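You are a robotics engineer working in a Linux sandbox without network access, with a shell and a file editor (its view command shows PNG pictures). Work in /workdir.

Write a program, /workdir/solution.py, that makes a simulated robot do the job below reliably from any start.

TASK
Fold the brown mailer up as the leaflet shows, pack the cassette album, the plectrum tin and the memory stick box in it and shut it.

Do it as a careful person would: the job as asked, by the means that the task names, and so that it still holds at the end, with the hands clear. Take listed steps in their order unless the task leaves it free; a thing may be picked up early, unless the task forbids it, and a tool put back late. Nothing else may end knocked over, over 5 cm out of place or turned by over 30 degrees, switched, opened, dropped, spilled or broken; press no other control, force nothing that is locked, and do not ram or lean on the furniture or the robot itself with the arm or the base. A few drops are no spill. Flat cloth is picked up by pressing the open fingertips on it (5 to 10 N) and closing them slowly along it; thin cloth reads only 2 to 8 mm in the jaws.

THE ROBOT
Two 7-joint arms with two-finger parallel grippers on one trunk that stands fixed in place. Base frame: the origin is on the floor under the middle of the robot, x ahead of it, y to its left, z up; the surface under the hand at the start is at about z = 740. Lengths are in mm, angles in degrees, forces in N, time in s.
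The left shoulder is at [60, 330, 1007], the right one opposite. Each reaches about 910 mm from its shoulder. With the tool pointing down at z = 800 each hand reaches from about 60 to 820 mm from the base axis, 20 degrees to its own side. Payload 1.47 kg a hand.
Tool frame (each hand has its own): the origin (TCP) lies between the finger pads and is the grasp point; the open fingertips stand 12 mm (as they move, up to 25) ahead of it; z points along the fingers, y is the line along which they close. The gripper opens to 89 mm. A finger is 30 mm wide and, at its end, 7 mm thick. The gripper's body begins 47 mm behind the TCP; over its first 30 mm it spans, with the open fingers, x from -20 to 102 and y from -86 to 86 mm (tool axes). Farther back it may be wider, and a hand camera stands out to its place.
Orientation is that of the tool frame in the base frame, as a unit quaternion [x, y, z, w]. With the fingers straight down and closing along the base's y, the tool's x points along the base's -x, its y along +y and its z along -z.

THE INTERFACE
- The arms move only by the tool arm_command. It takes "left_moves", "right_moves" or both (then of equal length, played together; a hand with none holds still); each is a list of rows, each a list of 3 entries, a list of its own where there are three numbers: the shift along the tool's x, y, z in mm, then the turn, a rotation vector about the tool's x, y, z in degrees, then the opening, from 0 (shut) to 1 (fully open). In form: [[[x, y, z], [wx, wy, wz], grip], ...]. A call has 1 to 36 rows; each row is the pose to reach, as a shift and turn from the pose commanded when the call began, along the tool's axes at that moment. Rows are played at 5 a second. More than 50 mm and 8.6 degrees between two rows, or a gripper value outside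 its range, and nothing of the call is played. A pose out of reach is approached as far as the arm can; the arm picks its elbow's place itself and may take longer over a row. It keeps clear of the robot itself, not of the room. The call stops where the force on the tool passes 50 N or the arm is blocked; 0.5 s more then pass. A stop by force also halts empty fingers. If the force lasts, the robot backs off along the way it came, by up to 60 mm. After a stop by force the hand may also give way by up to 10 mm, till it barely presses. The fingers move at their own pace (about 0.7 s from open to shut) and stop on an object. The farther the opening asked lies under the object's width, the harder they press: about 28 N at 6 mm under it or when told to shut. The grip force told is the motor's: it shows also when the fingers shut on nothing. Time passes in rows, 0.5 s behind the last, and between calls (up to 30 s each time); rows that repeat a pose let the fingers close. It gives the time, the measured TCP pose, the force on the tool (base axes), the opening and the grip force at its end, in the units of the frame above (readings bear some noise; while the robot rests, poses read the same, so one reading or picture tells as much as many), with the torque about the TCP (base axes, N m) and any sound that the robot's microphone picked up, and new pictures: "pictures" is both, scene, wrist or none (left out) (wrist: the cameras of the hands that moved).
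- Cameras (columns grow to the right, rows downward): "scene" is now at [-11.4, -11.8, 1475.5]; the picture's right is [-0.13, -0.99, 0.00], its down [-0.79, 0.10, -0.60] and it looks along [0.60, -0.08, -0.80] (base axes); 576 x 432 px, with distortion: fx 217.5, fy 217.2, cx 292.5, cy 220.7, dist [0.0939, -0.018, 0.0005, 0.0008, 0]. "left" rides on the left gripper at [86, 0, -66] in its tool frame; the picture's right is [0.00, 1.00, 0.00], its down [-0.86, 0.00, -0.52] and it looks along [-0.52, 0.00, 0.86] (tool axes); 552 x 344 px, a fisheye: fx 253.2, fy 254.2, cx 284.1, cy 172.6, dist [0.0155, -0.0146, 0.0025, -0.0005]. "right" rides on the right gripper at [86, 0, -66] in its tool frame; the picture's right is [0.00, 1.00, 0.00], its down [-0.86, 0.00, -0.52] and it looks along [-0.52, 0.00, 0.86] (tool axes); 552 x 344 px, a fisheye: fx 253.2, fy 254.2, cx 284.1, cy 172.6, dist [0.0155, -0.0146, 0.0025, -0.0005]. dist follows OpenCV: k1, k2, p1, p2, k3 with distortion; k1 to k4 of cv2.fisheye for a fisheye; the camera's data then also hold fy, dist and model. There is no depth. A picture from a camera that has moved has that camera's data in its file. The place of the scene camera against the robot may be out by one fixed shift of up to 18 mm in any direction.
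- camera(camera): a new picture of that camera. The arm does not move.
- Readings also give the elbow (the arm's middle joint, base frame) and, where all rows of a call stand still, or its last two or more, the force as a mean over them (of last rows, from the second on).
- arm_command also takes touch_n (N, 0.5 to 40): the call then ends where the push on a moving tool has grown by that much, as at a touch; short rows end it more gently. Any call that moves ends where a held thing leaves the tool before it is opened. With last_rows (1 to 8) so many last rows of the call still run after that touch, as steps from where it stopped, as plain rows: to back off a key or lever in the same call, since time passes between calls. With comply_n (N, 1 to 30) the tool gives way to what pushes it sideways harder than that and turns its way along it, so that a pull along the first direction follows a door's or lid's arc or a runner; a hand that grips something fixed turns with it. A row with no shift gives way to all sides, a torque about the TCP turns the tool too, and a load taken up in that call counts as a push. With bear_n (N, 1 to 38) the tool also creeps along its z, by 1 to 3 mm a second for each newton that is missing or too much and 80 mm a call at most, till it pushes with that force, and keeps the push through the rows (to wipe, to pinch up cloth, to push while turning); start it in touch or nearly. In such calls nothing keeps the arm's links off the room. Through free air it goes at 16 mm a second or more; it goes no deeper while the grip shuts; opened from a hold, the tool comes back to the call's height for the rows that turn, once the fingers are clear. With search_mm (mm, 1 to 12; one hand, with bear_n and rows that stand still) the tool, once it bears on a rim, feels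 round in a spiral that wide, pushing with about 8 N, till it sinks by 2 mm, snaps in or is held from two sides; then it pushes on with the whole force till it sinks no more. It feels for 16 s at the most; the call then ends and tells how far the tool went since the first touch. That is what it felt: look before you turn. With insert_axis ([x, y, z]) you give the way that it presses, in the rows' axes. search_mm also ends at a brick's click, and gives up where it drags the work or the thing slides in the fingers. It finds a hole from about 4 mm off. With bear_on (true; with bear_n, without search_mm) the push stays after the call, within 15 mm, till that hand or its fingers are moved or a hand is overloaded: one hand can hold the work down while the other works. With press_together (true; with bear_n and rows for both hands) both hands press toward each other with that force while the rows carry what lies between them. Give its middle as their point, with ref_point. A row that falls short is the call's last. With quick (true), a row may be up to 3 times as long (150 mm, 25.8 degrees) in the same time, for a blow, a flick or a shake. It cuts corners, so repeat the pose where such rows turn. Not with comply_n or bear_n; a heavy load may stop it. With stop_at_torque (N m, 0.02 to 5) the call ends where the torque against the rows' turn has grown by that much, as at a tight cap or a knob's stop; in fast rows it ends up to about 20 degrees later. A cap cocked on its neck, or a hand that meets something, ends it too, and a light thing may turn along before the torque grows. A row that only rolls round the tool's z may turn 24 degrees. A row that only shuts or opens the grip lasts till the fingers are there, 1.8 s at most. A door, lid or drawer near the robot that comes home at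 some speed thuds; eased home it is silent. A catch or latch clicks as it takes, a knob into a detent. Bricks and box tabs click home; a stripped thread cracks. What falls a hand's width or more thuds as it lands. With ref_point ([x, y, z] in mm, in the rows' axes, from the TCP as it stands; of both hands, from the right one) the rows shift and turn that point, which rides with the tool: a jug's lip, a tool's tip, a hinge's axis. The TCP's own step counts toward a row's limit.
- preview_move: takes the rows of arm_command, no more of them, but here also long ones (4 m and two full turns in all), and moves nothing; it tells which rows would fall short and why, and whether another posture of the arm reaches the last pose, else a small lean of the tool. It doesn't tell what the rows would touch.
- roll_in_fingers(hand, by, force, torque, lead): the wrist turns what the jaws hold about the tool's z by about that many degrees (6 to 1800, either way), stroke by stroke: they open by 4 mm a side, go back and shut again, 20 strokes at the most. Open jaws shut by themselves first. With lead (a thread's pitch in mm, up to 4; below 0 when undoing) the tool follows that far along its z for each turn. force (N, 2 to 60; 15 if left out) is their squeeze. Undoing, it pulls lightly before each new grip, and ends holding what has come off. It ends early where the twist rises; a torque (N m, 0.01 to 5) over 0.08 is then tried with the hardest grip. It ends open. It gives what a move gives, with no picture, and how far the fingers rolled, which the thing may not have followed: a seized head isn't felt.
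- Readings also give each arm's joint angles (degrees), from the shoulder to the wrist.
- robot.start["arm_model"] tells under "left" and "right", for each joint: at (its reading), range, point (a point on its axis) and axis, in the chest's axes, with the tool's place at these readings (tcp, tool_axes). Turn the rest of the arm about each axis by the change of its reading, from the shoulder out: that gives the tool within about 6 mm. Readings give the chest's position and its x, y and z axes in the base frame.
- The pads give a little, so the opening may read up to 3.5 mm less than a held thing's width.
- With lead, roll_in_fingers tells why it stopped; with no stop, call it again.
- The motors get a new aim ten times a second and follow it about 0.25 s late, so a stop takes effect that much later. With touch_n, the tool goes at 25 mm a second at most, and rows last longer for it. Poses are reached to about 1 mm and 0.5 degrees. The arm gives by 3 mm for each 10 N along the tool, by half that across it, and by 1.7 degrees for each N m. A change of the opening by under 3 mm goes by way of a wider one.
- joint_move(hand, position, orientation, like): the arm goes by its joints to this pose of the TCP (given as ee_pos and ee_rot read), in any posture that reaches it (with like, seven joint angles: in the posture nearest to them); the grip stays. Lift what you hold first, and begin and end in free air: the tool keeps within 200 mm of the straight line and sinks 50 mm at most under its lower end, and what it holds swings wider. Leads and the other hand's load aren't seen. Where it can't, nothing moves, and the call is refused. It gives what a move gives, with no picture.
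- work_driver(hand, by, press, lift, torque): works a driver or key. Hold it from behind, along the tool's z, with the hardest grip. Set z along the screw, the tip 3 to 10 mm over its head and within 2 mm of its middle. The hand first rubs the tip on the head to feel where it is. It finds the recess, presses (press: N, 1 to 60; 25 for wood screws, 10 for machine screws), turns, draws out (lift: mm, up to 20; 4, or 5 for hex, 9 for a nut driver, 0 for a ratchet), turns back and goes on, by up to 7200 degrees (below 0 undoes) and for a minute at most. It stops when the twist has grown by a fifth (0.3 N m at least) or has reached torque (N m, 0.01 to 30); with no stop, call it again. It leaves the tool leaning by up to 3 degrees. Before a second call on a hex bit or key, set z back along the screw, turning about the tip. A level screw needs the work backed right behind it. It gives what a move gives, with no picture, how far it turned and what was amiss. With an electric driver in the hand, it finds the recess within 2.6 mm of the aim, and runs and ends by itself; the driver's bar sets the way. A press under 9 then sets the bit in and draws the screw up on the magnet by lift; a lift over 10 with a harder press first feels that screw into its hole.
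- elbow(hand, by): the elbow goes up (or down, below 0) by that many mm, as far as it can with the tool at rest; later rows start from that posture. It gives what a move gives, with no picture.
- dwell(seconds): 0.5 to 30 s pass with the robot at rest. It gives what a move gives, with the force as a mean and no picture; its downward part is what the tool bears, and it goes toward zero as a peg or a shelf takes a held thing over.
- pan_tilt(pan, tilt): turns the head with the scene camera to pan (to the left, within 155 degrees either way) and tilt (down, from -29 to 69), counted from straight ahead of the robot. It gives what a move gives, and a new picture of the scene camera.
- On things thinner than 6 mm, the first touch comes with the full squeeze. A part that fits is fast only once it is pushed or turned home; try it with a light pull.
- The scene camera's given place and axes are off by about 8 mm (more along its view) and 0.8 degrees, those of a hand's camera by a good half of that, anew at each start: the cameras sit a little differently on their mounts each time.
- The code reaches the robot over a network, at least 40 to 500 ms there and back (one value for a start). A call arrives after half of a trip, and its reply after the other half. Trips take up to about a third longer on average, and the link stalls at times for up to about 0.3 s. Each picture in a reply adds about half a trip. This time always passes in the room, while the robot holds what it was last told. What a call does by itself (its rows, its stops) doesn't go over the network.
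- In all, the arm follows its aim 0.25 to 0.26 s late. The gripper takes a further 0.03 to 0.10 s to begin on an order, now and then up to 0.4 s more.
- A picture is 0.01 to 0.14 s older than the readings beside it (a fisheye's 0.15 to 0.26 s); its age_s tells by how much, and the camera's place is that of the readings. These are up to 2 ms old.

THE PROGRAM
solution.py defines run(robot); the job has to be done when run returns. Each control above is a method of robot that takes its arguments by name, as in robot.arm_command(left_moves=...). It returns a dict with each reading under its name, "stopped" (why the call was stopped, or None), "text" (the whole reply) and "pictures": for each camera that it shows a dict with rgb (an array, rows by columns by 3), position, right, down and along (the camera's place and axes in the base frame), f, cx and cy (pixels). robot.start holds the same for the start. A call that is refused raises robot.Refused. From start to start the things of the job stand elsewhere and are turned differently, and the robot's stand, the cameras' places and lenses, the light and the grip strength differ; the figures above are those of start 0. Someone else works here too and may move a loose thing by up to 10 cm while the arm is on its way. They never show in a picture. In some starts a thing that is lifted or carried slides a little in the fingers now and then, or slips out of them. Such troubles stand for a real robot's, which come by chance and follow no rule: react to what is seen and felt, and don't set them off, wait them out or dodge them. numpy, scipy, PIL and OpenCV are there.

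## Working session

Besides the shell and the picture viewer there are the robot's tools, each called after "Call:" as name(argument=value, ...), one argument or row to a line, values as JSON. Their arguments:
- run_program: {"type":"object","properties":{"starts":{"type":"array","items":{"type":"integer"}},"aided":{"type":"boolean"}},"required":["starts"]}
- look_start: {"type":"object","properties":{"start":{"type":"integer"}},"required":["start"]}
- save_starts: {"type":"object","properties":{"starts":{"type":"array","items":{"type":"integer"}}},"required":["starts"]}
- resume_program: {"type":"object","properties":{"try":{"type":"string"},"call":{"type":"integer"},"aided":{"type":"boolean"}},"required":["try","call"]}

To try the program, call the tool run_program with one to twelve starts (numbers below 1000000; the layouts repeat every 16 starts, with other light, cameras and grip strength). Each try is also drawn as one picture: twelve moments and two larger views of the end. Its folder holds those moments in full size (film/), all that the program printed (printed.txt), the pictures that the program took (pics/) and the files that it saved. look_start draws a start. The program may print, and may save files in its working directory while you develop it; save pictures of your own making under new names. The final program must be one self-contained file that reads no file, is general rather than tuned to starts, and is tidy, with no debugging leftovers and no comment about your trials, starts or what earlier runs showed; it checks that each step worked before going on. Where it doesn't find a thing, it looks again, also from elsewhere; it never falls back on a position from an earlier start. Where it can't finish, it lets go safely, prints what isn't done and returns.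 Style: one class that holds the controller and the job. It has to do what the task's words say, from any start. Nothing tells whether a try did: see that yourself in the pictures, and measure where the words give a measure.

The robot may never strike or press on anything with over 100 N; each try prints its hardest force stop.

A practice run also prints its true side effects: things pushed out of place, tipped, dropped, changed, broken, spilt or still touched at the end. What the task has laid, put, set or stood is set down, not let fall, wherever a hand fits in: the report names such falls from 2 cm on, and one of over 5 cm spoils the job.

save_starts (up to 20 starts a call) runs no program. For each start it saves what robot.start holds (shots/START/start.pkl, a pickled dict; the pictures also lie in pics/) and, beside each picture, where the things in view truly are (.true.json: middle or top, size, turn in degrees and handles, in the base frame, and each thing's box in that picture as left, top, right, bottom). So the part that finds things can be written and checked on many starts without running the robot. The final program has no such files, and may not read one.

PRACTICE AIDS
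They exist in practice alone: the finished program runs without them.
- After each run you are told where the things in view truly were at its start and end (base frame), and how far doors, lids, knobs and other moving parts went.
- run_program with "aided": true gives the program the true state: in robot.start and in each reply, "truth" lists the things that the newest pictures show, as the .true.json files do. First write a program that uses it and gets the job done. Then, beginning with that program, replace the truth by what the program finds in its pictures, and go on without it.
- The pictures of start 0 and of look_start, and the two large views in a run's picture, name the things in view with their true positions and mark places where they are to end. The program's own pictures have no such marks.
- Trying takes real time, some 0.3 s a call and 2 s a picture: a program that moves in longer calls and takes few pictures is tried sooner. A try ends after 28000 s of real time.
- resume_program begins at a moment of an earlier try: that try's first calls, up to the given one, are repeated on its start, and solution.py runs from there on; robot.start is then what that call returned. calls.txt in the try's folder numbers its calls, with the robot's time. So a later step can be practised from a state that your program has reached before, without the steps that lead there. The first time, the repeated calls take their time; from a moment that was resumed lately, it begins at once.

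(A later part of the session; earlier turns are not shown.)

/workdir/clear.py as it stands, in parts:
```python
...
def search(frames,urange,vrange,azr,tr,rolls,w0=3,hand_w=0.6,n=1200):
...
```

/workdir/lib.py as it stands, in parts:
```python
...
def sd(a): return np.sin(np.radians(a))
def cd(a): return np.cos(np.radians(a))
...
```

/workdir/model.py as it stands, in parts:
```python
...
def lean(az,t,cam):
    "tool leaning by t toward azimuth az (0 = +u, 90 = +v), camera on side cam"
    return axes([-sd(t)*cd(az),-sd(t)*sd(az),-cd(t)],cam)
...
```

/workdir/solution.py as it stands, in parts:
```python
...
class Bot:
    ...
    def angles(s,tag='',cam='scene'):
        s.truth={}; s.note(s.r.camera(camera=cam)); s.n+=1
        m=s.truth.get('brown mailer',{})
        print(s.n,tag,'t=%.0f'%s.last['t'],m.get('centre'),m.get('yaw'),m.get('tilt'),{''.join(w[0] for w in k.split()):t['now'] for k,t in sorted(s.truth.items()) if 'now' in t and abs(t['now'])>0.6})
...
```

```bash
cd /workdir; mkdir -p src old; mv e*.py old/; cat > src/head.py <<'EOF'
"""Folds the brown mailer, packs the three things in it and shuts it.

Most places are given in the mailer's own frame: the origin lies on the table
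under the middle of the base panel, u runs to the right, v toward the lid and
w up. Lengths are in mm, angles in degrees, forces in N.
"""
import cv2
import numpy as np
from scipy.optimize import least_squares
from scipy.spatial.transform import Rotation

U, V, W = np.eye(3)
HAND = {1: 'right', -1: 'left'}          # the hand that works on each side
SIDE = {'right': 1, 'left': -1}
OPEN = 89.0                              # widest opening of the jaws
CLEAR = 210.0                            # fingertip height for travel
CARD = 3.0                               # thickness of the card
MID = CARD / 2                           # the creases lie in its middle
WALL = 75.0                              # height of the walls
HALF_DEPTH = 56.5                        # creases of the front and back wall
SET_TIME = 5.0                           # a crease held this long keeps more of its fold


def sin(degrees):
    return np.sin(np.radians(degrees))


def cos(degrees):
    return np.cos(np.radians(degrees))


def unit(vector):
    vector = np.asarray(vector, float)
    return vector / np.linalg.norm(vector)


def rot(axis, degrees):
    return Rotation.from_rotvec(unit(axis) * np.radians(degrees)).as_matrix()


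def pose(position, rotation):
    matrix = np.eye(4)
    matrix[:3, :3], matrix[:3, 3] = rotation, position
    return matrix


def apply(matrix, points):
    return np.asarray(points, float) @ matrix[:3, :3].T + matrix[:3, 3]


def tool(camera, toward=U, lean=0.0):
    """Tool axes: fingers down, wrist leaning one way, hand camera on one side."""
    z = -sin(lean) * unit(toward) - cos(lean) * W
    x = unit(camera - z * (z @ camera))
    return np.column_stack([x, np.cross(z, x), z])


def ahead(opening):
    """How far the fingertips stand ahead of the TCP."""
    return np.sqrt(55 ** 2 - (opening / 2 - 9) ** 2) - 29.9


def crease(point, axis, degrees):
    turn, point = rot(axis, degrees), np.array([*point, MID])
    return pose(point - turn @ point, turn)


def panels(folds):
    """Each panel's placement and flat outline for a dict of fold angles."""
    def angle(name):
        return folds.get(name, 0.0)

    def mirrored(points, s, f=1):
        return [(s * u, f * v) for u, v in points]

    def strip(half, near, far):
        return [(-half, near), (half, near), (half, far), (-half, far)]

    ear = [(85, 60), (133, 60), (137, 64), (137, 114), (112, 128), (85, 130)]
    wing = [(77, 133), (97, 138), (118, 150), (133, 165), (144.5, 181), (144.5, 211), (77, 234)]
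    flap = [(73.5, 241.5), (73.5, 290), (67, 305), (52, 311.5)]
    found = {'base': (np.eye(4), strip(88, -HALF_DEPTH, HALF_DEPTH))}
    for f, wall in ((-1, 'front'), (1, 'back')):
        place = crease((0, f * HALF_DEPTH), f * U, angle(wall))
        found[wall] = place, strip(85, f * HALF_DEPTH, f * (HALF_DEPTH + WALL))
        for s, side in HAND.items():
            name = f'{side} {wall} ear'
            found[name] = place @ crease((s * 85, 0), -s * V, angle(name)), mirrored(ear, s, f)
    lid = found['back'][0] @ crease((0, 131.5), U, angle('lid'))
    found['lid'] = lid, strip(77, 131.5, 241.5)
    found['flap'] = lid @ crease((0, 241.5), U, angle('flap')), flap + mirrored(flap[::-1], -1)
    for s, side in HAND.items():
        roll = angle(f'{side} roll') / 2
        outer = crease((s * 88.2, 0), -s * V, angle(f'{side} outer'))
        top = outer @ crease((s * 163.3, 0), -s * V, roll)
        found[f'{side} wing'] = (lid @ crease((s * 77, 0), -s * V, angle(f'{side} wing')),
                                 mirrored(wing, s))
        found[f'{side} outer'] = outer, mirrored([(88, -58), (163.3, -58), (163.3, 58), (88, 58)], s)
        found[f'{side} top'] = top, mirrored([(163.3, -54), (170.1, -54), (170.1, 54), (163.3, 54)], s)
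        found[f'{side} inner'] = (top @ crease((s * 170.1, 0), -s * V, roll),
                                  mirrored([(170.1, -54), (244, -51), (244, 51), (170.1, 54)], s))
    return found


def against(folds, name, u, v, axes, gap=0.0):
    """Where the shut fingertips stand to touch a panel's outer face at (u, v)."""
    place = panels(folds)[name][0]
    normal = -place[:3, 2]
    x, y, z = np.abs(axes.T @ normal)
    return apply(place, [u, v, 0]) + normal * (15 * x + max(4 * y, 7 * y - 2 * z) + gap)

EOF
cat > src/arm.py <<'EOF'

class MailerJob:
    """The controller of both arms, the seeing and the steps of the job."""

    def __init__(self, robot):
        self.robot = robot
        self.last = robot.start
        self.model = robot.start['arm_model']
        self.chest = pose(robot.start['chest position'], np.array(robot.start['chest axes']).T)
        self.aim = {hand: self.measured(hand) for hand in SIDE}
        self.grip = {hand: OPEN for hand in SIDE}
        self.frame = np.eye(4)           # the mailer's frame in the base frame
        self.folds = {}                  # fold angles as last seen

    # ------------------------------------------------------------ kinematics

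    def shoulder(self, hand):
        return apply(self.chest, self.model[hand]['point'][0])

    def forward(self, hand, joints):
        """The TCP's pose and the joints' places and axes."""
        model, chain, points, axes = self.model[hand], self.chest, [], []
        directions = np.array([unit(axis) for axis in model['axis']])
        turns = Rotation.from_rotvec(directions * np.radians(joints - model['at'])[:, None])
        for point, axis, turn in zip(np.array(model['point']), directions, turns.as_matrix()):
            points.append(apply(chain, point))
            axes.append(chain[:3, :3] @ axis)
            chain = chain @ pose(point - turn @ point, turn)
        return chain @ pose(model['tcp'], np.array(model['tool_axes']).T), np.array(points), np.array(axes)

    def inverse(self, hand, goal, joints):
        """Joint angles for a pose, elbow up, and by how much they miss it."""
        low, high = np.array(self.model[hand]['range']).T
        joints = np.array(joints, float)
        for count in range(60):
            tcp, points, axes = self.forward(hand, joints)
            error = np.r_[(goal[:3, 3] - tcp[:3, 3]) / 300,
                          Rotation.from_matrix(goal[:3, :3] @ tcp[:3, :3].T).as_rotvec()]
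            jacobian = np.vstack([np.cross(axes, tcp[:3, 3] - points).T / 300, axes.T])
            solver = jacobian.T @ np.linalg.inv(jacobian @ jacobian.T + 1e-3 * np.eye(6))
            upright = np.zeros(7)
            upright[2] = -0.15 * np.radians(joints[2]) * (count < 35)
            step = np.degrees(solver @ (error - jacobian @ upright) + upright)
            step *= min(1, 20 / (np.abs(step).max() + 1e-9))
            joints = np.clip(joints + step, low + 4, high - 4)
            if np.abs(step).max() < 0.02:
                break
        return joints, 300 * np.linalg.norm(error)

    def posture(self, hand, goal):
        """The plainest posture that reaches a pose, and by how much it misses."""
        wrist = goal[:3, 3] - 240 * goal[:3, 2] - self.shoulder(hand)
        heading = -SIDE[hand] * np.degrees(np.arctan2(wrist[1], wrist[0]))
        tried = [self.inverse(hand, goal, [-heading, 0, 0, 90, 0, bend, roll])
                 for bend in (80, 20) for roll in (0, 110, -110)]

        def cost(solution):
            q, miss = solution
            return 50 * miss + abs(q[2]) + 0.5 * abs(q[4]) + 0.2 * abs(q[6]) + max(0, 20 - q[5])
        return min(tried, key=cost)

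    # ---------------------------------------------------------------- motion

    def measured(self, hand):
        return pose(self.last[f'{hand}_ee_pos'], Rotation.from_quat(self.last[f'{hand}_ee_rot']).as_matrix())

    def force(self, hand):
        """Force on the tool, in the mailer's axes."""
        return self.frame[:3, :3].T @ self.last.get(f'{hand}_mean force', self.last[f'{hand}_force'])

    def fingertip(self, hand):
        """Where the fingertips are, in the mailer's frame."""
        reach = ahead(max(0.0, self.last[f'{hand}_opening']))
        return apply(np.linalg.inv(self.frame) @ self.measured(hand), reach * W)

    def at(self, point, axes, opening=0.0):
        """The TCP pose that puts the fingertips at a point of the mailer's frame."""
        return self.frame @ pose(np.asarray(point, float) - ahead(opening) * axes[:, 2], axes)

    def shifted(self, hand, shift):
        goal = self.aim[hand].copy()
        goal[:3, 3] += self.frame[:3, :3] @ shift
        return goal

    def move_both(self, paths, step=30, turn=7, rest=0, openings=None, **options):
        """Takes each hand along straight lines through its list of poses."""
        rows = {hand: [] for hand in paths}
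        start = {hand: self.aim[hand] for hand in paths}
        grips = {**self.grip, **(openings or {})}
        for goals in zip(*paths.values()):
            changes = {hand: (goal[:3, 3] - start[hand][:3, 3],
                              Rotation.from_matrix(start[hand][:3, :3].T @ goal[:3, :3]).as_rotvec())
                       for hand, goal in zip(paths, goals)}
            count = max(max(np.linalg.norm(shift) / step, np.degrees(np.linalg.norm(twist)) / turn, 1)
                        for shift, twist in changes.values())
            for hand, (shift, twist) in changes.items():
                for part in np.linspace(0, 1, int(np.ceil(count)) + 1)[1:]:
                    rows[hand].append(pose(start[hand][:3, 3] + part * shift, start[hand][:3, :3]
                                           @ Rotation.from_rotvec(part * twist).as_matrix()))
                start[hand] = rows[hand][-1]
        for poses in rows.values():
            poses += poses[-1:] * rest
        for first in range(0, max(map(len, rows.values())), 36):
            moves = {}
            for hand, poses in rows.items():
                steps = [np.linalg.inv(self.aim[hand]) @ goal for goal in poses[first:first + 36]]
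                moves[f'{hand}_moves'] = [
                    [each[:3, 3].tolist(), Rotation.from_matrix(each[:3, :3]).as_rotvec(degrees=True).tolist(),
                     float(grips[hand] / OPEN)] for each in steps]
                self.aim[hand], self.grip[hand] = poses[first:first + 36][-1], grips[hand]
            self.last = self.robot.arm_command(**moves, **options)
            if self.last['stopped']:
                self.aim = {hand: self.measured(hand) for hand in SIDE}
                if 'touch_n' not in options:
                    raise RuntimeError(f"an arm was stopped: {self.last['stopped']}")
                return True
        return False

    def move(self, hand, poses, opening=None, **options):
        """Moves one hand; tells whether a touch ended the move."""
        return self.move_both({hand: poses}, openings=None if opening is None else {hand: opening}, **options)

    def set_jaws(self, hand, opening):
        if opening != self.grip[hand]:
            self.move(hand, [self.aim[hand]], opening, rest=2)

    def wait(self, seconds):
        self.last = self.robot.dwell(seconds=seconds)

    def lift(self, hand, height=CLEAR):
        rise = height - self.fingertip(hand)[2]
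        if rise > 10:
            self.move(hand, [self.shifted(hand, min(rise, 20) * W), self.shifted(hand, rise * W)], step=40)

    def fly(self, hand, goal):
        """Goes through free air to a pose, in the plainest posture."""
        joints, miss = self.posture(hand, goal)
        if miss > 3:
            raise RuntimeError(f'a place is out of the reach of the {hand} arm')
        self.last = self.robot.joint_move(
            hand=hand, position=goal[:3, 3].tolist(), like=joints.tolist(),
            orientation=Rotation.from_matrix(goal[:3, :3]).as_quat().tolist())
        self.aim[hand] = goal
        if self.last['stopped']:
            self.aim = {each: self.measured(each) for each in SIDE}
            raise RuntimeError(f"an arm was stopped: {self.last['stopped']}")

    def approach(self, hand, point, axes, opening=0.0, height=CLEAR):
        """Up, across and down to a fingertip point."""
        self.lift(hand, height)
        self.fly(hand, self.at([*point[:2], max(height, point[2])], axes, opening))
        if point[2] < height - 70:
            self.move(hand, [self.at(point + 60 * W, axes, opening)], opening, rest=1)
        else:
            self.set_jaws(hand, opening)
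        self.move(hand, [self.at(point, axes, opening)], step=12)

    def park(self, hand):
        goal = pose([330, -360 * SIDE[hand], self.frame[2, 3] + 280], tool(U))
        if np.linalg.norm(self.aim[hand] - goal) > 1:
            self.lift(hand)
            self.fly(hand, goal)

    def load(self, hand, wanted):
        """Shifts the aim of a hand in touch until it bears the wanted force."""
        inward = self.frame[:3, :3].T @ (self.shoulder(hand) - self.aim[hand][:3, 3])
        inward = unit(inward * [1, 1, 0])
        across = np.cross(W, inward)
        give = (0.5 * np.outer(inward, inward) + 0.7 * np.outer(across, across) + 0.55 * np.outer(W, W)
                - 0.24 * (np.outer(inward, W) + np.outer(W, inward)))
        missing = np.asarray(wanted, float)
        for _ in range(3):
            self.move(hand, [self.shifted(hand, -give @ missing)], step=4, rest=4)
            missing = wanted - self.force(hand)
            if np.linalg.norm(missing) < 2.5:
                break

    def hold_down(self, hand, point, axes, push=25.0):
        """Presses the shut fingertips on a point of the card and leaves them there."""
        corner = 15 * abs(axes[2, 0]) + 5 * abs(axes[2, 1])
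        self.approach(hand, np.asarray(point, float) + (corner + 6) * W, axes)
        if not self.move(hand, [self.shifted(hand, -13 * W)], step=1.5, touch_n=3):
            raise RuntimeError('the holding hand met nothing')
        self.load(hand, push * W)

    def let_go(self, hand):
        """Eases the push of a holding hand off and lifts the hand."""
        self.move(hand, [self.measured(hand)], step=4)
        self.lift(hand)
EOF
cat > src/job.py <<'EOF'

    # --------------------------------------------------------------- folding

    def pry(self, hand, hinge, out, length, axes, angle=46):
        """Raises a flat panel by pushing the fingertips against its free edge."""
        def edge(radius, slope):
            return self.at(hinge + out * (radius * cos(slope) + 15) + (radius * sin(slope) + 0.3) * W, axes)

        self.approach(hand, hinge + out * (length + 22) + 7 * W, axes)
        self.move(hand, [edge(length + 6, 0) , edge(length - 3, 0)], step=2, rest=4)
        radius = length - 3
        for _ in range(3):
            missing = 7.5 - self.force(hand) @ out
            if missing < 1.2:
                break
            radius -= min(3.5, 0.6 * missing)
            self.move(hand, [edge(radius, 0)], step=2, rest=4)
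        self.note('pry', radius - length, self.force(hand), self.fingertip(hand))
        self.move(hand, [edge(radius, slope) for slope in np.linspace(0, angle, 15)[1:]], step=6, rest=5)
        self.note('top', self.force(hand), self.fingertip(hand))
        self.move(hand, [self.shifted(hand, out * (length * (1 - cos(angle)) + 12))], step=8)

    def fold_over(self, hand, hinge, out, length, axes, start, peak):
        """Pushes a raised panel over to the peak angle, holds it there and lets it come back."""
        below = min(0.2 * length, max(3.0, length * sin(start)))

        def beside(angle):
            height = max(1.0, length * sin(angle) + MID - below * (1 - angle / 600))
            return self.at(hinge + out * (length * cos(angle) + MID * sin(angle) + 14.5) + height * W, axes)

        def upon(angle, gap=0.0):
            along, normal = out * cos(angle) + W * sin(angle), out * sin(angle) - W * cos(angle)
            return self.at(hinge + MID * W + 0.8 * length * along + (MID + gap) * normal + 15 * out, axes)

        first = hinge + out * (length + 22) + 4 * W
        if np.linalg.norm(self.fingertip(hand) - first) > length:
            self.approach(hand, first, axes)
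        else:
            self.move(hand, [self.at(first, axes)], step=12)
        self.move(hand, [beside(angle) for angle in np.linspace(8, 85, 12)]
                  + [upon(angle) for angle in np.linspace(95, peak, 9)], step=8, rest=2)
        self.wait(SET_TIME)
        self.note('peak', self.force(hand), self.fingertip(hand), look=True)
        self.move(hand, [upon(angle, 2) for angle in np.linspace(peak, 78, 8)], step=12)
        self.lift(hand)

    def fold_wing(self, s):
        worker, holder, axes = HAND[s], HAND[-s], tool(s * U)
        hinge = np.array([77.0 * s, 194, 0])
        self.park(worker)
        self.hold_down(holder, [-32 * s, 162, CARD], tool(-s * U, -V, 30))
        self.pry(worker, hinge, s * U, 67.5, axes)
        self.fold_over(worker, hinge, s * U, 67.5, axes, 19, 163)
        self.let_go(holder)

    def pry_front(self):
        self.hold_down('left', [8, 8, CARD], tool(-U, V, 12))
        self.pry('right', np.array([20, -HALF_DEPTH, 0]), -V, WALL, tool(V))
        self.lift('right')
        self.let_go('left')

    def raise_back(self, peak=160):
        """Lifts the back wall by a lid wing; the lid stays level and so ends folded back."""
        axes = tool(V)

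        def pinch(angle):
            return np.array([77, HALF_DEPTH + WALL * cos(angle) + 38, WALL * sin(angle) + 16])

        self.park('right')
        self.hold_down('left', [-5, -34, CARD], tool(-U, -V, 25))
        self.approach('right', pinch(0) - 4 * U + 2 * W, axes, 40)
        self.move('right', [self.at(pinch(0), axes, 3)], 0, step=2, rest=6)
        self.note('pinch', self.last['right_opening'], self.force('right'))
        self.move('right', [self.at(pinch(angle), axes, 3) for angle in np.linspace(0, peak, 28)[1:]], rest=2)
        self.wait(SET_TIME)
        self.note('peak', self.force('right'), self.fingertip('right'), look=True)
        self.move('right', [self.at(pinch(angle), axes, 3) for angle in np.linspace(peak, 90, 10)[1:]], rest=2)
        self.note('back', self.force('right'), look=True)
        self.set_jaws('right', 40)
        self.lift('right')
        self.let_go('left')

    def hold_side(self, s):
        self.hold_down(HAND[s], [143 * s, 10, CARD], tool(s * U, s * U, 15))

    def raise_front(self):
        self.fold_over('right', np.array([22, -HALF_DEPTH, 0]), -V, WALL, tool(V), 19, 154)

    def tuck_ear(self, s, f, peak=156):
        """Sweeps the ear of a standing wall round into the box."""
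        hand, wall = HAND[s], 'back' if f > 0 else 'front'
        name, axes = f'{hand} {wall} ear', tool(V, s * U, 35)

        def touching(angle, gap=0.0):
            if angle < 0:
                return np.array([s * (121 + 0.3 * angle), f * (HALF_DEPTH + 16.5 - 52 * sin(angle)), 19])
            return against({wall: 90, name: angle}, name, s * 121, f * (HALF_DEPTH + 18), axes, gap)

        start = min(self.folds[name] - 20, 20)
        self.approach(hand, touching(max(start, -70)) + 4 * f * V, axes)
        self.move(hand, [self.at(touching(angle), axes) for angle in np.arange(peak, start, -10)[::-1]],
                  step=10, rest=2)
        self.wait(SET_TIME)
        self.note('peak', self.force(hand), self.fingertip(hand), look=True)
        self.move(hand, [self.at(touching(angle, 1), axes) for angle in np.linspace(peak, 85, 7)[1:]], step=12)
        self.lift(hand)
EOF
cat > src/dev.py <<'EOF'

np.set_printoptions(precision=1,suppress=True,linewidth=200)
NAMES={'front wall':'front','back wall':'back','tuck flap':'flap','lid flap':'flap'}
class Spy:
    def __init__(s,r): s.r=r; s.n=0; s.start=r.start; s.Refused=r.Refused
    def __getattr__(s,k):
        f=getattr(s.r,k)
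        def g(**kw):
            s.n+=1; r=f(**kw)
            for l in r.get('text','').split('\n'):
                if 'out of reach' in l or 'fell short' in l or 'click' in l or 'thud' in l or 'sound' in l: print('  !',s.n,l[:150])
            return r
        return g
class Dev(MailerJob):
    def __init__(s,robot):
        super().__init__(Spy(robot)); s.truth={}; s.take(robot.start)
        for h in SIDE:
            o=robot.start[h+'_opening']; s.grip[h]=0.0 if o<5 else OPEN if o>87 else o
    def take(s,r):
        for t in r.get('truth',[]) or []: s.truth[t['name'].replace('brown mailer ','')]=t
    def true_folds(s):
        f={}
        for k,t in s.truth.items():
            if 'now' not in t: continue
            k=NAMES.get(k,k).replace('lid wing','wing').replace('outer wall','outer')
            if 'inner wall' in k or 'wall top' in k: k=k.split()[0]+' roll'; f[k]=f.get(k,0)+t['now']
            else: f[k]=t['now']
        return f
    def peek(s,tag='',cams=('scene',)):
        old=s.true_folds()
        for c in cams: s.take(s.robot.camera(camera=c))
        m=s.truth['brown mailer']; f=s.true_folds()
        print(s.robot.n,tag,'t=%.0f'%s.last['t'],m['centre'],m['yaw'],m['tilt'],{''.join(w[0] for w in k.split()):round(v,1) for k,v in sorted(f.items()) if abs(v-old.get(k,0))>0.5})
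    def locate(s,tag='',cams=('scene',)):
        s.peek(tag,cams); m=s.truth['brown mailer']; s.folds=s.true_folds()
        yaw=m['yaw']
        s.frame=pose([*m['centre'][:2],740],rot(W,yaw))
    def note(s,*a,look=False):
        print(s.robot.n,*[np.round(x,1) if not isinstance(x,str) else x for x in a])
        if look: s.peek('   ')
EOF
cat > mk.sh <<'EOF'
#!/bin/sh
cat src/head.py src/arm.py src/job.py src/dev.py "$@" > solution.py; python3 -m py_compile solution.py
EOF
cat > x1.py <<'EOF'
def run(robot):
    j=Dev(robot); j.locate()
    j.park('left'); j.park('right'); j.locate()
    j.fold_wing(1); j.locate('wing R')
    j.fold_wing(-1); j.locate('wing L')
    j.pry_front(); j.locate('front pry')
    j.raise_back(); j.locate('back')
    j.park('right'); j.hold_side(-1); j.raise_front(); j.locate('front')
    j.tuck_ear(1,-1); j.locate('ear'); j.tuck_ear(1,1); j.locate('ear'); j.let_go('left'); j.park('left')
    j.hold_side(1)
    j.tuck_ear(-1,-1); j.locate('ear'); j.tuck_ear(-1,1); j.locate('ear')
EOF
./mk.sh x1.py
```

```text
(no output)
```

Call:
run_program(
  starts=[1],
  aided=true,
)

```text
start 1: the program crashed; ended at 133 s after 55 calls; force stops 0; side effects: none; picture: runs/032_start1/film.png
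truly, at the start (base frame, mm): brown mailer middle [440.0, -29.0, 741.0], turned -99.0 degrees; cassette album middle [639.0, 195.0, 774.0], turned -32.0 degrees; brown mailer inside top [444.0, -30.0, 743.0], turned -99.0 degrees; plectrum tin middle [521.0, -358.0, 748.0], turned 122.0 degrees; memory stick box middle [392.0, -361.0, 748.0], turned 141.0 degrees; brown mailer right inner wall middle [408.0, -234.0, 741.0], turned to 0.0 degrees (shut 90.0, open 0.0); brown mailer right wall top middle [414.0, -194.0, 741.0], turned to 0.0 degrees (shut 90.0, open 0.0); brown mailer right outer wall middle [421.0, -154.0, 741.0], turned to -0.0 degrees (shut 90.0, open 0.0); brown mailer right back ear middle [515.0, -153.0, 741.0], turned to 0.0 degrees (shut 90.0, open 0.0); brown mailer left front ear middle [365.0, 94.0, 741.0], turned to -0.0 degrees (shut 90.0, open 0.0); brown mailer right front ear middle [332.0, -124.0, 741.0], turned to -0.0 degrees (shut 90.0, open 0.0); brown mailer left outer wall middle [459.0, 95.0, 741.0], turned to -0.0 degrees (shut 90.0, open 0.0); brown mailer front wall middle [347.0, -15.0, 741.0], turned to -0.0 degrees (shut 90.0, open 0.0); brown mailer left wall top middle [466.0, 135.0, 741.0], turned to 0.0 degrees (shut 90.0, open 0.0); green-dot piano key middle [370.0, -441.0, 748.0], turned -88.0 degrees; brown mailer right lid wing middle [608.0, -162.0, 741.0], turned to 0.0 degrees (shut 90.0, open 0.0)
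truly, at the end (base frame, mm): brown mailer middle [442.0, -29.0, 742.0], turned -99.0 degrees; cassette album middle [639.0, 195.0, 774.0], turned -32.0 degrees; brown mailer inside top [446.0, -30.0, 743.0], turned -99.0 degrees; plectrum tin middle [521.0, -358.0, 748.0], turned 122.0 degrees; memory stick box middle [392.0, -361.0, 748.0], turned 141.0 degrees; brown mailer left lid wing middle [637.0, 15.0, 769.0], turned to 96.1 degrees (shut 90.0, open 0.0); brown mailer right lid wing middle [614.0, -131.0, 769.0], turned to 96.4 degrees (shut 90.0, open 0.0); brown mailer lid middle [626.0, -58.0, 741.0], turned to 0.0 degrees (shut 90.0, open 0.0); brown mailer back wall middle [535.0, -44.0, 742.0], turned to -0.0 degrees (shut 90.0, open 0.0); brown mailer right back ear middle [516.0, -152.0, 742.0], turned to 0.2 degrees (shut 90.0, open 0.0); brown mailer left back ear middle [550.0, 65.0, 742.0], turned to 0.2 degrees (shut 90.0, open 0.0); leaflet middle [862.0, 71.0, 873.0], turned -93.0 degrees; brown mailer tuck flap middle [714.0, -72.0, 742.0], turned to 0.1 degrees (shut 90.0, open 0.0); brown mailer right outer wall middle [422.0, -154.0, 742.0], turned to 0.0 degrees (shut 90.0, open 0.0); brown mailer left outer wall middle [461.0, 95.0, 742.0], turned to 0.0 degrees (shut 90.0, open 0.0); brown mailer right wall top middle [416.0, -194.0, 742.0], turned to -0.0 degrees (shut 90.0, open 0.0)
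truly, parts that move: brown mailer right inner wall turns from 90 (shut) to 0 (open) degrees: 0 at the start, 0 to 0 on the way, 0 at the end; brown mailer right wall top turns from 90 (shut) to 0 (open) degrees: 0 at the start, 0 to 0 on the way, -0 at the end; brown mailer right outer wall turns from 90 (shut) to 0 (open) degrees: -0 at the start, -0 to -0 on the way, 0 at the end; brown mailer right back ear turns from 90 (shut) to 0 (open) degrees: 0 at the start, 0 to 0.2 on the way, 0.2 at the end; brown mailer left front ear turns from 90 (shut) to 0 (open) degrees: -0 at the start, -0 to -0 on the way, -0 at the end; brown mailer right front ear turns from 90 (shut) to 0 (open) degrees: -0 at the start, -0 to -0 on the way, -0 at the end; brown mailer left outer wall turns from 90 (shut) to 0 (open) degrees: -0 at the start, -0 to -0 on the way, 0 at the end; brown mailer front wall turns from 90 (shut) to 0 (open) degrees: -0 at the start, -0 to -0 on the way, -0 at the end
1  t=0 [440.0, -29.0, 741.0] -99.0 0 {}
4  t=7 [440.0, -29.0, 741.0] -99.0 0 {}
16 pry -6.2 [ 7.6 -2.   1.9] [157.9 193.8   0.9]
17 top [ 6.9 -1.4  4.8] [139.  194.1  47. ]
22 peak [0.4 0.3 0.7] [ 40.6 194.6  18.8]
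23     t=60 [440.0, -30.0, 742.0] -99.0 0 {'rw': 162.9}
28 wing R t=68 [440.0, -30.0, 742.0] -99.0 0 {'rw': 96.5}
42 pry -7.7 [-7.5 -1.7  1.1] [-159.4  193.9    0.2]
43 top [-8.1 -3.3  6. ] [-140.5  194.8   46.5]
48 peak [-0.6 -0.   0.6] [-40.7 192.6  19.4]
49     t=123 [441.0, -29.0, 742.0] -99.0 0 {'lw': 162.6}
54 wing L t=132 [442.0, -29.0, 742.0] -99.0 0 {'lw': 96.1}
Traceback (most recent call last):
  File "solution.py", line 452, in run
    j.pry_front(); j.locate('front pry')
    ~~~~~~~~~~~^^
  File "solution.py", line 357, in pry_front
    self.hold_down('left', [8, 8, CARD], tool(-U, V, 12))
    ~~~~~~~~~~~~~~^^^^^^^^^^^^^^^^^^^^^^^^^^^^^^^^^^^^^^^
  File "solution.py", line 292, in hold_down
    self.approach(hand, np.asarray(point, float) + (corner + 6) * W, axes)
    ~~~~~~~~~~~~~^^^^^^^^^^^^^^^^^^^^^^^^^^^^^^^^^^^^^^^^^^^^^^^^^^^^^^^^^
  File "solution.py", line 262, in approach
    self.fly(hand, self.at([*point[:2], max(height, point[2])], axes, opening))
    ~~~~~~~~^^^^^^^^^^^^^^^^^^^^^^^^^^^^^^^^^^^^^^^^^^^^^^^^^^^^^^^^^^^^^^^^^^^
  File "solution.py", line 251, in fly
    self.last = self.robot.joint_move(
                ~~~~~~~~~~~~~~~~~~~~~^
  File "solution.py", line 415, in g
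    s.n+=1; r=f(**kw)
              ~^^^^^^
Refused: it found no way there; nothing moved
```

```bash
cd /workdir; python3 - <<'EOF'
s=open('src/arm.py').read()
s=s.replace("""        corner = 15 * abs(axes[2, 0])""","""        self.park(HAND[-SIDE[hand]])
        corner = 15 * abs(axes[2, 0])""")
open('src/arm.py','w').write(s)
s=open('src/job.py').read()
s=s.replace("        self.park(worker)\n","").replace("        self.park('right')\n","")
open('src/job.py','w').write(s)
EOF
cat > x1.py <<'EOF'
def run(robot):
    j=Dev(robot); j.locate()
    j.pry_front(); j.locate('front pry')
    j.raise_back(); j.locate('back')
    j.hold_side(-1); j.raise_front(); j.locate('front')
    j.tuck_ear(1,-1); j.locate('ear'); j.tuck_ear(1,1); j.locate('ear'); j.let_go('left')
    j.hold_side(1)
    j.tuck_ear(-1,-1); j.locate('ear'); j.tuck_ear(-1,1); j.locate('ear')
EOF
./mk.sh x1.py; tail -3 runs/032_start1/calls.txt
```

```text
52 130.2 s arm_command
53 132.1 s arm_command
54 132.3 s camera
```

Call:
resume_program(
  try="032_start1",
  call=54,
  aided=true,
)

```text
start 1: the program ran to its end; ended at 361 s after 104 calls; force stops 0; side effects: order box right side is still touched; picture: runs/033_start1/film.png
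truly, at the start (base frame, mm): brown mailer middle [440.0, -29.0, 741.0], turned -99.0 degrees; cassette album middle [639.0, 195.0, 774.0], turned -32.0 degrees; brown mailer inside top [444.0, -30.0, 743.0], turned -99.0 degrees; plectrum tin middle [521.0, -358.0, 748.0], turned 122.0 degrees; memory stick box middle [392.0, -361.0, 748.0], turned 141.0 degrees; brown mailer right inner wall middle [408.0, -234.0, 741.0], turned to 0.0 degrees (shut 90.0, open 0.0); brown mailer right wall top middle [414.0, -194.0, 741.0], turned to 0.0 degrees (shut 90.0, open 0.0); brown mailer right outer wall middle [421.0, -154.0, 741.0], turned to -0.0 degrees (shut 90.0, open 0.0); brown mailer right back ear middle [515.0, -153.0, 741.0], turned to 0.0 degrees (shut 90.0, open 0.0); brown mailer left front ear middle [365.0, 94.0, 741.0], turned to -0.0 degrees (shut 90.0, open 0.0); brown mailer right front ear middle [332.0, -124.0, 741.0], turned to -0.0 degrees (shut 90.0, open 0.0); brown mailer left outer wall middle [459.0, 95.0, 741.0], turned to -0.0 degrees (shut 90.0, open 0.0); brown mailer front wall middle [347.0, -15.0, 741.0], turned to -0.0 degrees (shut 90.0, open 0.0); brown mailer left wall top middle [466.0, 135.0, 741.0], turned to 0.0 degrees (shut 90.0, open 0.0); green-dot piano key middle [370.0, -441.0, 748.0], turned -88.0 degrees; brown mailer right lid wing middle [608.0, -162.0, 741.0], turned to 0.0 degrees (shut 90.0, open 0.0)
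truly, at the end (base frame, mm): brown mailer middle [447.0, -31.0, 742.0], turned -97.0 degrees; cassette album middle [639.0, 195.0, 774.0], turned -32.0 degrees; brown mailer inside top [451.0, -32.0, 743.0], turned -97.0 degrees; plectrum tin middle [521.0, -358.0, 748.0], turned 122.0 degrees; memory stick box middle [392.0, -361.0, 748.0], turned 141.0 degrees; brown mailer right wall top middle [427.0, -197.0, 741.0], turned to 1.3 degrees (shut 90.0, open 0.0); brown mailer right outer wall middle [432.0, -156.0, 741.0], turned to -0.1 degrees (shut 90.0, open 0.0); brown mailer right inner wall middle [422.0, -237.0, 742.0], turned to -0.1 degrees (shut 90.0, open 0.0); brown mailer right back ear middle [520.0, -151.0, 760.0], turned to -2.0 degrees (shut 90.0, open 0.0); brown mailer right front ear middle [342.0, -130.0, 742.0], turned to 0.0 degrees (shut 90.0, open 0.0); brown mailer back wall middle [534.0, -42.0, 762.0], turned to 32.5 degrees (shut 90.0, open 0.0); brown mailer front wall middle [354.0, -20.0, 742.0], turned to -0.0 degrees (shut 90.0, open 0.0); brown mailer right lid wing middle [615.0, -129.0, 796.0], turned to 89.6 degrees (shut 90.0, open 0.0); brown mailer lid middle [619.0, -52.0, 769.0], turned to -46.2 degrees (shut 90.0, open 0.0); brown mailer left back ear middle [547.0, 68.0, 760.0], turned to -2.6 degrees (shut 90.0, open 0.0); brown mailer left outer wall middle [462.0, 94.0, 742.0], turned to -0.0 degrees (shut 90.0, open 0.0)
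truly, parts that move: brown mailer right inner wall turns from 90 (shut) to 0 (open) degrees: 0 at the start, -0.3 to 0 on the way, -0.1 at the end; brown mailer right wall top turns from 90 (shut) to 0 (open) degrees: 0 at the start, -0.2 to 1.3 on the way, 1.3 at the end; brown mailer right outer wall turns from 90 (shut) to 0 (open) degrees: -0 at the start, -0.1 to 0.3 on the way, -0.1 at the end; brown mailer right back ear turns from 90 (shut) to 0 (open) degrees: 0 at the start, -16.3 to 0.2 on the way, -2 at the end; brown mailer left front ear turns from 90 (shut) to 0 (open) degrees: -0 at the start, -0 to 0.9 on the way, 0.8 at the end; brown mailer right front ear turns from 90 (shut) to 0 (open) degrees: -0 at the start, -0 to 0.1 on the way, 0 at the end; brown mailer left outer wall turns from 90 (shut) to 0 (open) degrees: -0 at the start, -0.1 to 0.1 on the way, -0 at the end; brown mailer front wall turns from 90 (shut) to 0 (open) degrees: -0 at the start, -0 to 1.3 on the way, -0 at the end
1  t=131 [441.0, -30.0, 742.0] -99.0 0 {}
  ! 10 right hand out of reach, approached as far as the arm can: row 1 (row 1: the arm would meet the other arm; short by 11.0 mm and 0.0 degrees)
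  ! 11 right hand out of reach, approached as far as the arm can: row 1 (row 1: the arm would meet the other arm; short by 11.0 mm and 0.0 degrees)
  ! 12 right hand out of reach, approached as far as the arm can: row 2 (row 2: the arm would meet the other arm; short by 4.0 mm and 0.0 degrees)
  ! 13 right hand out of reach, approached as far as the arm can: row 2 (row 2: the arm would meet the other arm; short by 4.0 mm and 0.0 degrees)
  ! 14 right hand out of reach, approached as far as the arm can: row 2 (row 2: the arm would meet the other arm; short by 3.0 mm and 0.0 degrees)
  ! 15 right hand out of reach, approached as far as the arm can: row 3 (row 3: the arm would meet the other arm; short by 3.0 mm and 0.0 degrees)
15 pry -12.0 [ 1.8 -2.  -0.1] [  19.  -153.2  192.4]
16 top [ 0.1  0.1 -0.1] [  18.7 -134.3  237.6]
20 front pry t=167 [441.0, -30.0, 741.0] -99.0 0 {}
31 pinch 3.2 [-1.7 -1.9  1.4]
33 peak [10.  -4.  33.1] [77.2 31.7 60.7]
34     t=202 [440.0, -30.0, 741.0] -99.0 0 {'b': 142.6, 'f': 1.3, 'lbe': -16.3, 'l': -140.0, 'rbe': -16.3, 'rw': 90.6}
35 back [-2.2  0.1 -3.1]
36     t=205 [440.0, -30.0, 741.0] -99.0 0 {'b': 87.0, 'lbe': -4.3, 'l': -85.2, 'rbe': -4.3, 'rw': 89.8}
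41 back t=212 [440.0, -30.0, 741.0] -99.0 0 {'b': 72.2}
54 peak [-0.1  0.1  0. ] [ 22.  -18.7  30.1]
55     t=251 [448.0, -32.0, 742.0] -97.0 0 {'b': 70.0, 'f': -0.0, 'lfe': 0.9, 'lr': 2.1}
58 front t=255 [448.0, -32.0, 742.0] -97.0 0 {}
63 peak [0. 0. 0.] [ 58.8 -26.3  21.1]
64     t=272 [448.0, -32.0, 742.0] -97.0 0 {}
67 ear t=276 [447.0, -32.0, 742.0] -97.0 0 {}
72 peak [-0.1  0.2 -0.1] [59.4 24.6 18.9]
73     t=293 [447.0, -31.0, 742.0] -97.0 0 {'b': 33.6, 'lbe': -2.0, 'rbe': -2.5}
76 ear t=298 [447.0, -31.0, 742.0] -97.0 0 {'l': -47.7}
91 peak [-0.1 -0.1 -0. ] [-59.6 -26.8  19.5]
92     t=336 [447.0, -31.0, 742.0] -97.0 0 {'lr': 1.1, 'rr': 1.3}
95 ear t=340 [447.0, -31.0, 742.0] -97.0 0 {}
100 peak [0.1 0.1 0.1] [-60.5  25.9  19.2]
101     t=356 [447.0, -31.0, 742.0] -97.0 0 {'b': 32.5, 'lbe': -2.6, 'rbe': -2.0}
104 ear t=361 [447.0, -31.0, 742.0] -97.0 0 {'l': -46.1}
```

```bash
cd /workdir; cat > d3.py <<'EOF'
exec(open('clear.py').read())
fr=[]
for be,e in ((125,0),(145,-20),(161,-75)):
    la=max(0,be-136)
    p=(77,56.5+75*cd(be)+38*cd(la)-14.5*sd(la),1.5+75*sd(be)+38*sd(la)+14.5*cd(la))
    fr.append(({'front':19,'back':be,'lid':la-be,'backL':e,'backR':e,'wingL':98,'wingR':90},(p,lean(270,la,[0,1,0]),3)))
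search(fr,(-65,-10),(-40,-28),(195,280),(15,45),[90,-90,180,-90,-90],hand_w=0.35,n=900)
EOF
python3 d3.py
```

```text
  u -40 v -35 az 270 t 30 roll -90 panel 11 hands 35
  u -60 v -35 az 270 t 30 roll -90 panel 11 hands 46
  u -55 v -35 az 270 t 30 roll -90 panel 11 hands 43
  u -45 v -35 az 270 t 30 roll -90 panel 11 hands 37
  u -40 v -35 az 255 t 25 roll -90 panel 11 hands 42
  u -65 v -35 az 210 t 45 roll 180 panel 11 hands 76
```

```bash
cd /workdir; python3 - <<'EOF'
s=open('src/job.py').read()
i=s.index('    def raise_back'); j=s.index('    def hold_side')
s=s[:i]+'''    def raise_back(self, peak=163):
        """Lifts the back wall by a lid wing, and so folds the lid back out of the way."""
        def pinch(angle):
            tilt = rot(U, max(0, angle - 137))
            lid = np.array([77, HALF_DEPTH + WALL * cos(angle), MID + WALL * sin(angle)])
            return self.at(lid + tilt @ [0, 38, 14.5], tilt @ tool(V), 3)

        self.hold_down('left', [-45, -35, CARD], tool(-U, -V - U / 4, 27))
        self.approach('right', np.array([73, 169.5, 18]), tool(V), 40)
        self.move('right', [pinch(0)], 0, step=2, rest=6)
        self.note('pinch', self.last['right_opening'], self.force('right'))
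        self.move('right', [pinch(angle) for angle in np.linspace(0, peak, 30)[1:]], rest=2)
        self.wait(SET_TIME)
        self.note('peak', self.force('right'), self.fingertip('right'), look=True)
        self.move('right', [pinch(angle) for angle in np.linspace(peak, 92, 14)[1:]], rest=2)
        self.set_jaws('right', 40)
        self.lift('right')
        self.let_go('left')

'''+s[j:]
s=s.replace("[8, 8, CARD], tool(-U, V, 12)","[0, 5, CARD], tool(V, V / 3 - U, 28)")
open('src/job.py','w').write(s)
s=open('src/arm.py').read()
s=s.replace("""        self.move(hand, [self.at(point, axes, opening)], step=12)
""","""        self.move(hand, [self.at(point, axes, opening)], step=12)
        if np.linalg.norm(self.fingertip(hand) - point) > 8:
            self.aim[hand] = self.measured(hand)
            raise RuntimeError(f'the {hand} hand could not get to its place')
""")
open('src/arm.py','w').write(s)
EOF
./mk.sh x1.py
```

```text
(no output)
```

Call:
resume_program(
  try="032_start1",
  call=54,
  aided=true,
)

```text
start 1: the program ran to its end; ended at 373 s after 102 calls; force stops 0; side effects: order box right side is still touched; picture: runs/034_start1/film.png
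truly, at the start (base frame, mm): brown mailer middle [440.0, -29.0, 741.0], turned -99.0 degrees; cassette album middle [639.0, 195.0, 774.0], turned -32.0 degrees; brown mailer inside top [444.0, -30.0, 743.0], turned -99.0 degrees; plectrum tin middle [521.0, -358.0, 748.0], turned 122.0 degrees; memory stick box middle [392.0, -361.0, 748.0], turned 141.0 degrees; brown mailer right inner wall middle [408.0, -234.0, 741.0], turned to 0.0 degrees (shut 90.0, open 0.0); brown mailer right wall top middle [414.0, -194.0, 741.0], turned to 0.0 degrees (shut 90.0, open 0.0); brown mailer right outer wall middle [421.0, -154.0, 741.0], turned to -0.0 degrees (shut 90.0, open 0.0); brown mailer right back ear middle [515.0, -153.0, 741.0], turned to 0.0 degrees (shut 90.0, open 0.0); brown mailer left front ear middle [365.0, 94.0, 741.0], turned to -0.0 degrees (shut 90.0, open 0.0); brown mailer right front ear middle [332.0, -124.0, 741.0], turned to -0.0 degrees (shut 90.0, open 0.0); brown mailer left outer wall middle [459.0, 95.0, 741.0], turned to -0.0 degrees (shut 90.0, open 0.0); brown mailer front wall middle [347.0, -15.0, 741.0], turned to -0.0 degrees (shut 90.0, open 0.0); brown mailer left wall top middle [466.0, 135.0, 741.0], turned to 0.0 degrees (shut 90.0, open 0.0); green-dot piano key middle [370.0, -441.0, 748.0], turned -88.0 degrees; brown mailer right lid wing middle [608.0, -162.0, 741.0], turned to 0.0 degrees (shut 90.0, open 0.0)
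truly, at the end (base frame, mm): brown mailer middle [452.0, -32.0, 742.0], turned -95.0 degrees; cassette album middle [639.0, 195.0, 774.0], turned -32.0 degrees; brown mailer inside top [456.0, -33.0, 743.0], turned -95.0 degrees; memory stick box middle [392.0, -361.0, 748.0], turned 141.0 degrees; brown mailer right wall top middle [436.0, -198.0, 741.0], turned to 1.4 degrees (shut 90.0, open 0.0); brown mailer right outer wall middle [440.0, -158.0, 741.0], turned to -0.1 degrees (shut 90.0, open 0.0); brown mailer right inner wall middle [432.0, -238.0, 742.0], turned to -0.0 degrees (shut 90.0, open 0.0); brown mailer right back ear middle [487.0, -122.0, 784.0], turned to 86.4 degrees (shut 90.0, open 0.0); brown mailer right front ear middle [349.0, -133.0, 742.0], turned to 0.2 degrees (shut 90.0, open 0.0); brown mailer right lid wing middle [583.0, -121.0, 829.0], turned to 91.5 degrees (shut 90.0, open 0.0); brown mailer back wall middle [520.0, -39.0, 777.0], turned to 71.9 degrees (shut 90.0, open 0.0); brown mailer front wall middle [359.0, -23.0, 742.0], turned to 0.5 degrees (shut 90.0, open 0.0); brown mailer left lid wing middle [597.0, 28.0, 829.0], turned to 96.2 degrees (shut 90.0, open 0.0); brown mailer left back ear middle [504.0, 50.0, 784.0], turned to 86.9 degrees (shut 90.0, open 0.0); brown mailer lid middle [585.0, -45.0, 801.0], turned to -83.8 degrees (shut 90.0, open 0.0); brown mailer left outer wall middle [464.0, 93.0, 742.0], turned to -0.0 degrees (shut 90.0, open 0.0)
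truly, parts that move: brown mailer right inner wall turns from 90 (shut) to 0 (open) degrees: 0 at the start, 0 to 0 on the way, -0 at the end; brown mailer right wall top turns from 90 (shut) to 0 (open) degrees: 0 at the start, 0 to 1.4 on the way, 1.4 at the end; brown mailer right outer wall turns from 90 (shut) to 0 (open) degrees: -0 at the start, -0.1 to 0.2 on the way, -0.1 at the end; brown mailer right back ear turns from 90 (shut) to 0 (open) degrees: 0 at the start, -51.9 to 147.7 on the way, 86.4 at the end; brown mailer left front ear turns from 90 (shut) to 0 (open) degrees: -0 at the start, -0 to 1.3 on the way, 1.1 at the end; brown mailer right front ear turns from 90 (shut) to 0 (open) degrees: -0 at the start, -0.1 to 0.2 on the way, 0.2 at the end; brown mailer left outer wall turns from 90 (shut) to 0 (open) degrees: -0 at the start, -0.1 to 1.9 on the way, -0 at the end; brown mailer front wall turns from 90 (shut) to 0 (open) degrees: -0 at the start, -0 to 2.1 on the way, 0.5 at the end
1  t=131 [441.0, -30.0, 742.0] -99.0 0 {}
13 pry -4.0 [-0.2 -7.8  2.4] [  20.  -146.5    0.1]
14 top [-0.  -0.2  0.1] [  19.7 -121.2   50.8]
19 front pry t=174 [441.0, -30.0, 741.0] -99.0 0 {}
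30 pinch 3.1 [-2.6 -0.   0.6]
32 peak [3.5 4.9 7. ] [78.  16.7 60.3]
33     t=214 [439.0, -31.0, 741.0] -100.0 0 {'b': 153.3, 'f': 2.1, 'lbe': -51.9, 'l': -133.7, 'rbe': -51.9, 'rw': 90.1}
39 back t=224 [441.0, -29.0, 741.0] -99.0 0 {'b': 77.7, 'lbe': -26.8, 'lfe': 1.3, 'l': -85.9, 'rbe': -26.8, 'rw': 91.7}
52 peak [ 0.1  0.1 -0. ] [ 22.6 -17.6  29.7]
53     t=262 [452.0, -33.0, 742.0] -96.0 0 {'f': 0.5, 'lbe': -24.5, 'lr': 2.2}
56 front t=266 [452.0, -33.0, 742.0] -96.0 0 {'l': -84.6}
61 peak [-0.   0.1  0.1] [ 59.3 -25.1  20. ]
62     t=283 [452.0, -33.0, 742.0] -96.0 0 {}
65 ear t=287 [452.0, -33.0, 742.0] -96.0 0 {}
70 peak [-0.  -1.   0.1] [59.2 26.3 19.1]
71     t=304 [452.0, -32.0, 742.0] -96.0 0 {'b': 76.6, 'rbe': 147.5}
74 ear t=308 [452.0, -32.0, 742.0] -96.0 0 {'rbe': 86.5}
89 peak [-0.1  0.   0. ] [-58.2 -27.   19.1]
90     t=345 [452.0, -32.0, 742.0] -95.0 0 {'lr': 1.2, 'rr': 1.4}
93 ear t=350 [452.0, -32.0, 742.0] -95.0 0 {}
98 peak [-0.5 -0.6  0.5] [-59.6  27.6  18.5]
99     t=368 [452.0, -32.0, 742.0] -95.0 0 {'b': 72.6, 'lbe': 147.8}
102 ear t=372 [452.0, -32.0, 742.0] -95.0 0 {'b': 71.9, 'lbe': 86.9}
```

```bash
cd /workdir; sed -n 62,69p runs/034_start1/calls.txt; cat > x2.py <<'EOF'
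def run(robot):
    j=Dev(robot); j.locate(); h='right'
    j.frame=pose([441,-30,740],rot(W,-99))
    hinge=np.array([20,-56.5,0]); out=-V; axes=tool(V); L=75
    edge=lambda r,a:j.at(hinge+out*(r*cos(a)+15)+(r*sin(a)+0.3)*W,axes)
    j.move(h,[edge(L+6,0),edge(L-3,0)],step=2,rest=4); j.note('in',j.force(h),j.fingertip(h),j.force('left'))
    j.move(h,[edge(L-4,0)],step=2,rest=4); j.note('in',j.force(h),j.fingertip(h))
    for a in (3.3,9.9,16.5,23,33,46):
        j.move(h,[edge(L-4,a)],step=4.2); j.take(j.robot.camera(camera='right')); an=j.true_folds()['front']; c=j.fingertip(h)-hinge; x=c@out-15
        j.note(a,j.force(h),j.fingertip(h),an,'slip',-x*sin(an)+(c[2]-1.5)*cos(an),j.fingertip('left'))
EOF
./mk.sh x2.py
```

```text
62 149.3 s arm_command
63 152.5 s joint_move
64 154.4 s arm_command
65 156.9 s arm_command
66 160.2 s arm_command
67 161.9 s arm_command
68 166.4 s arm_command
69 168.1 s arm_command
```

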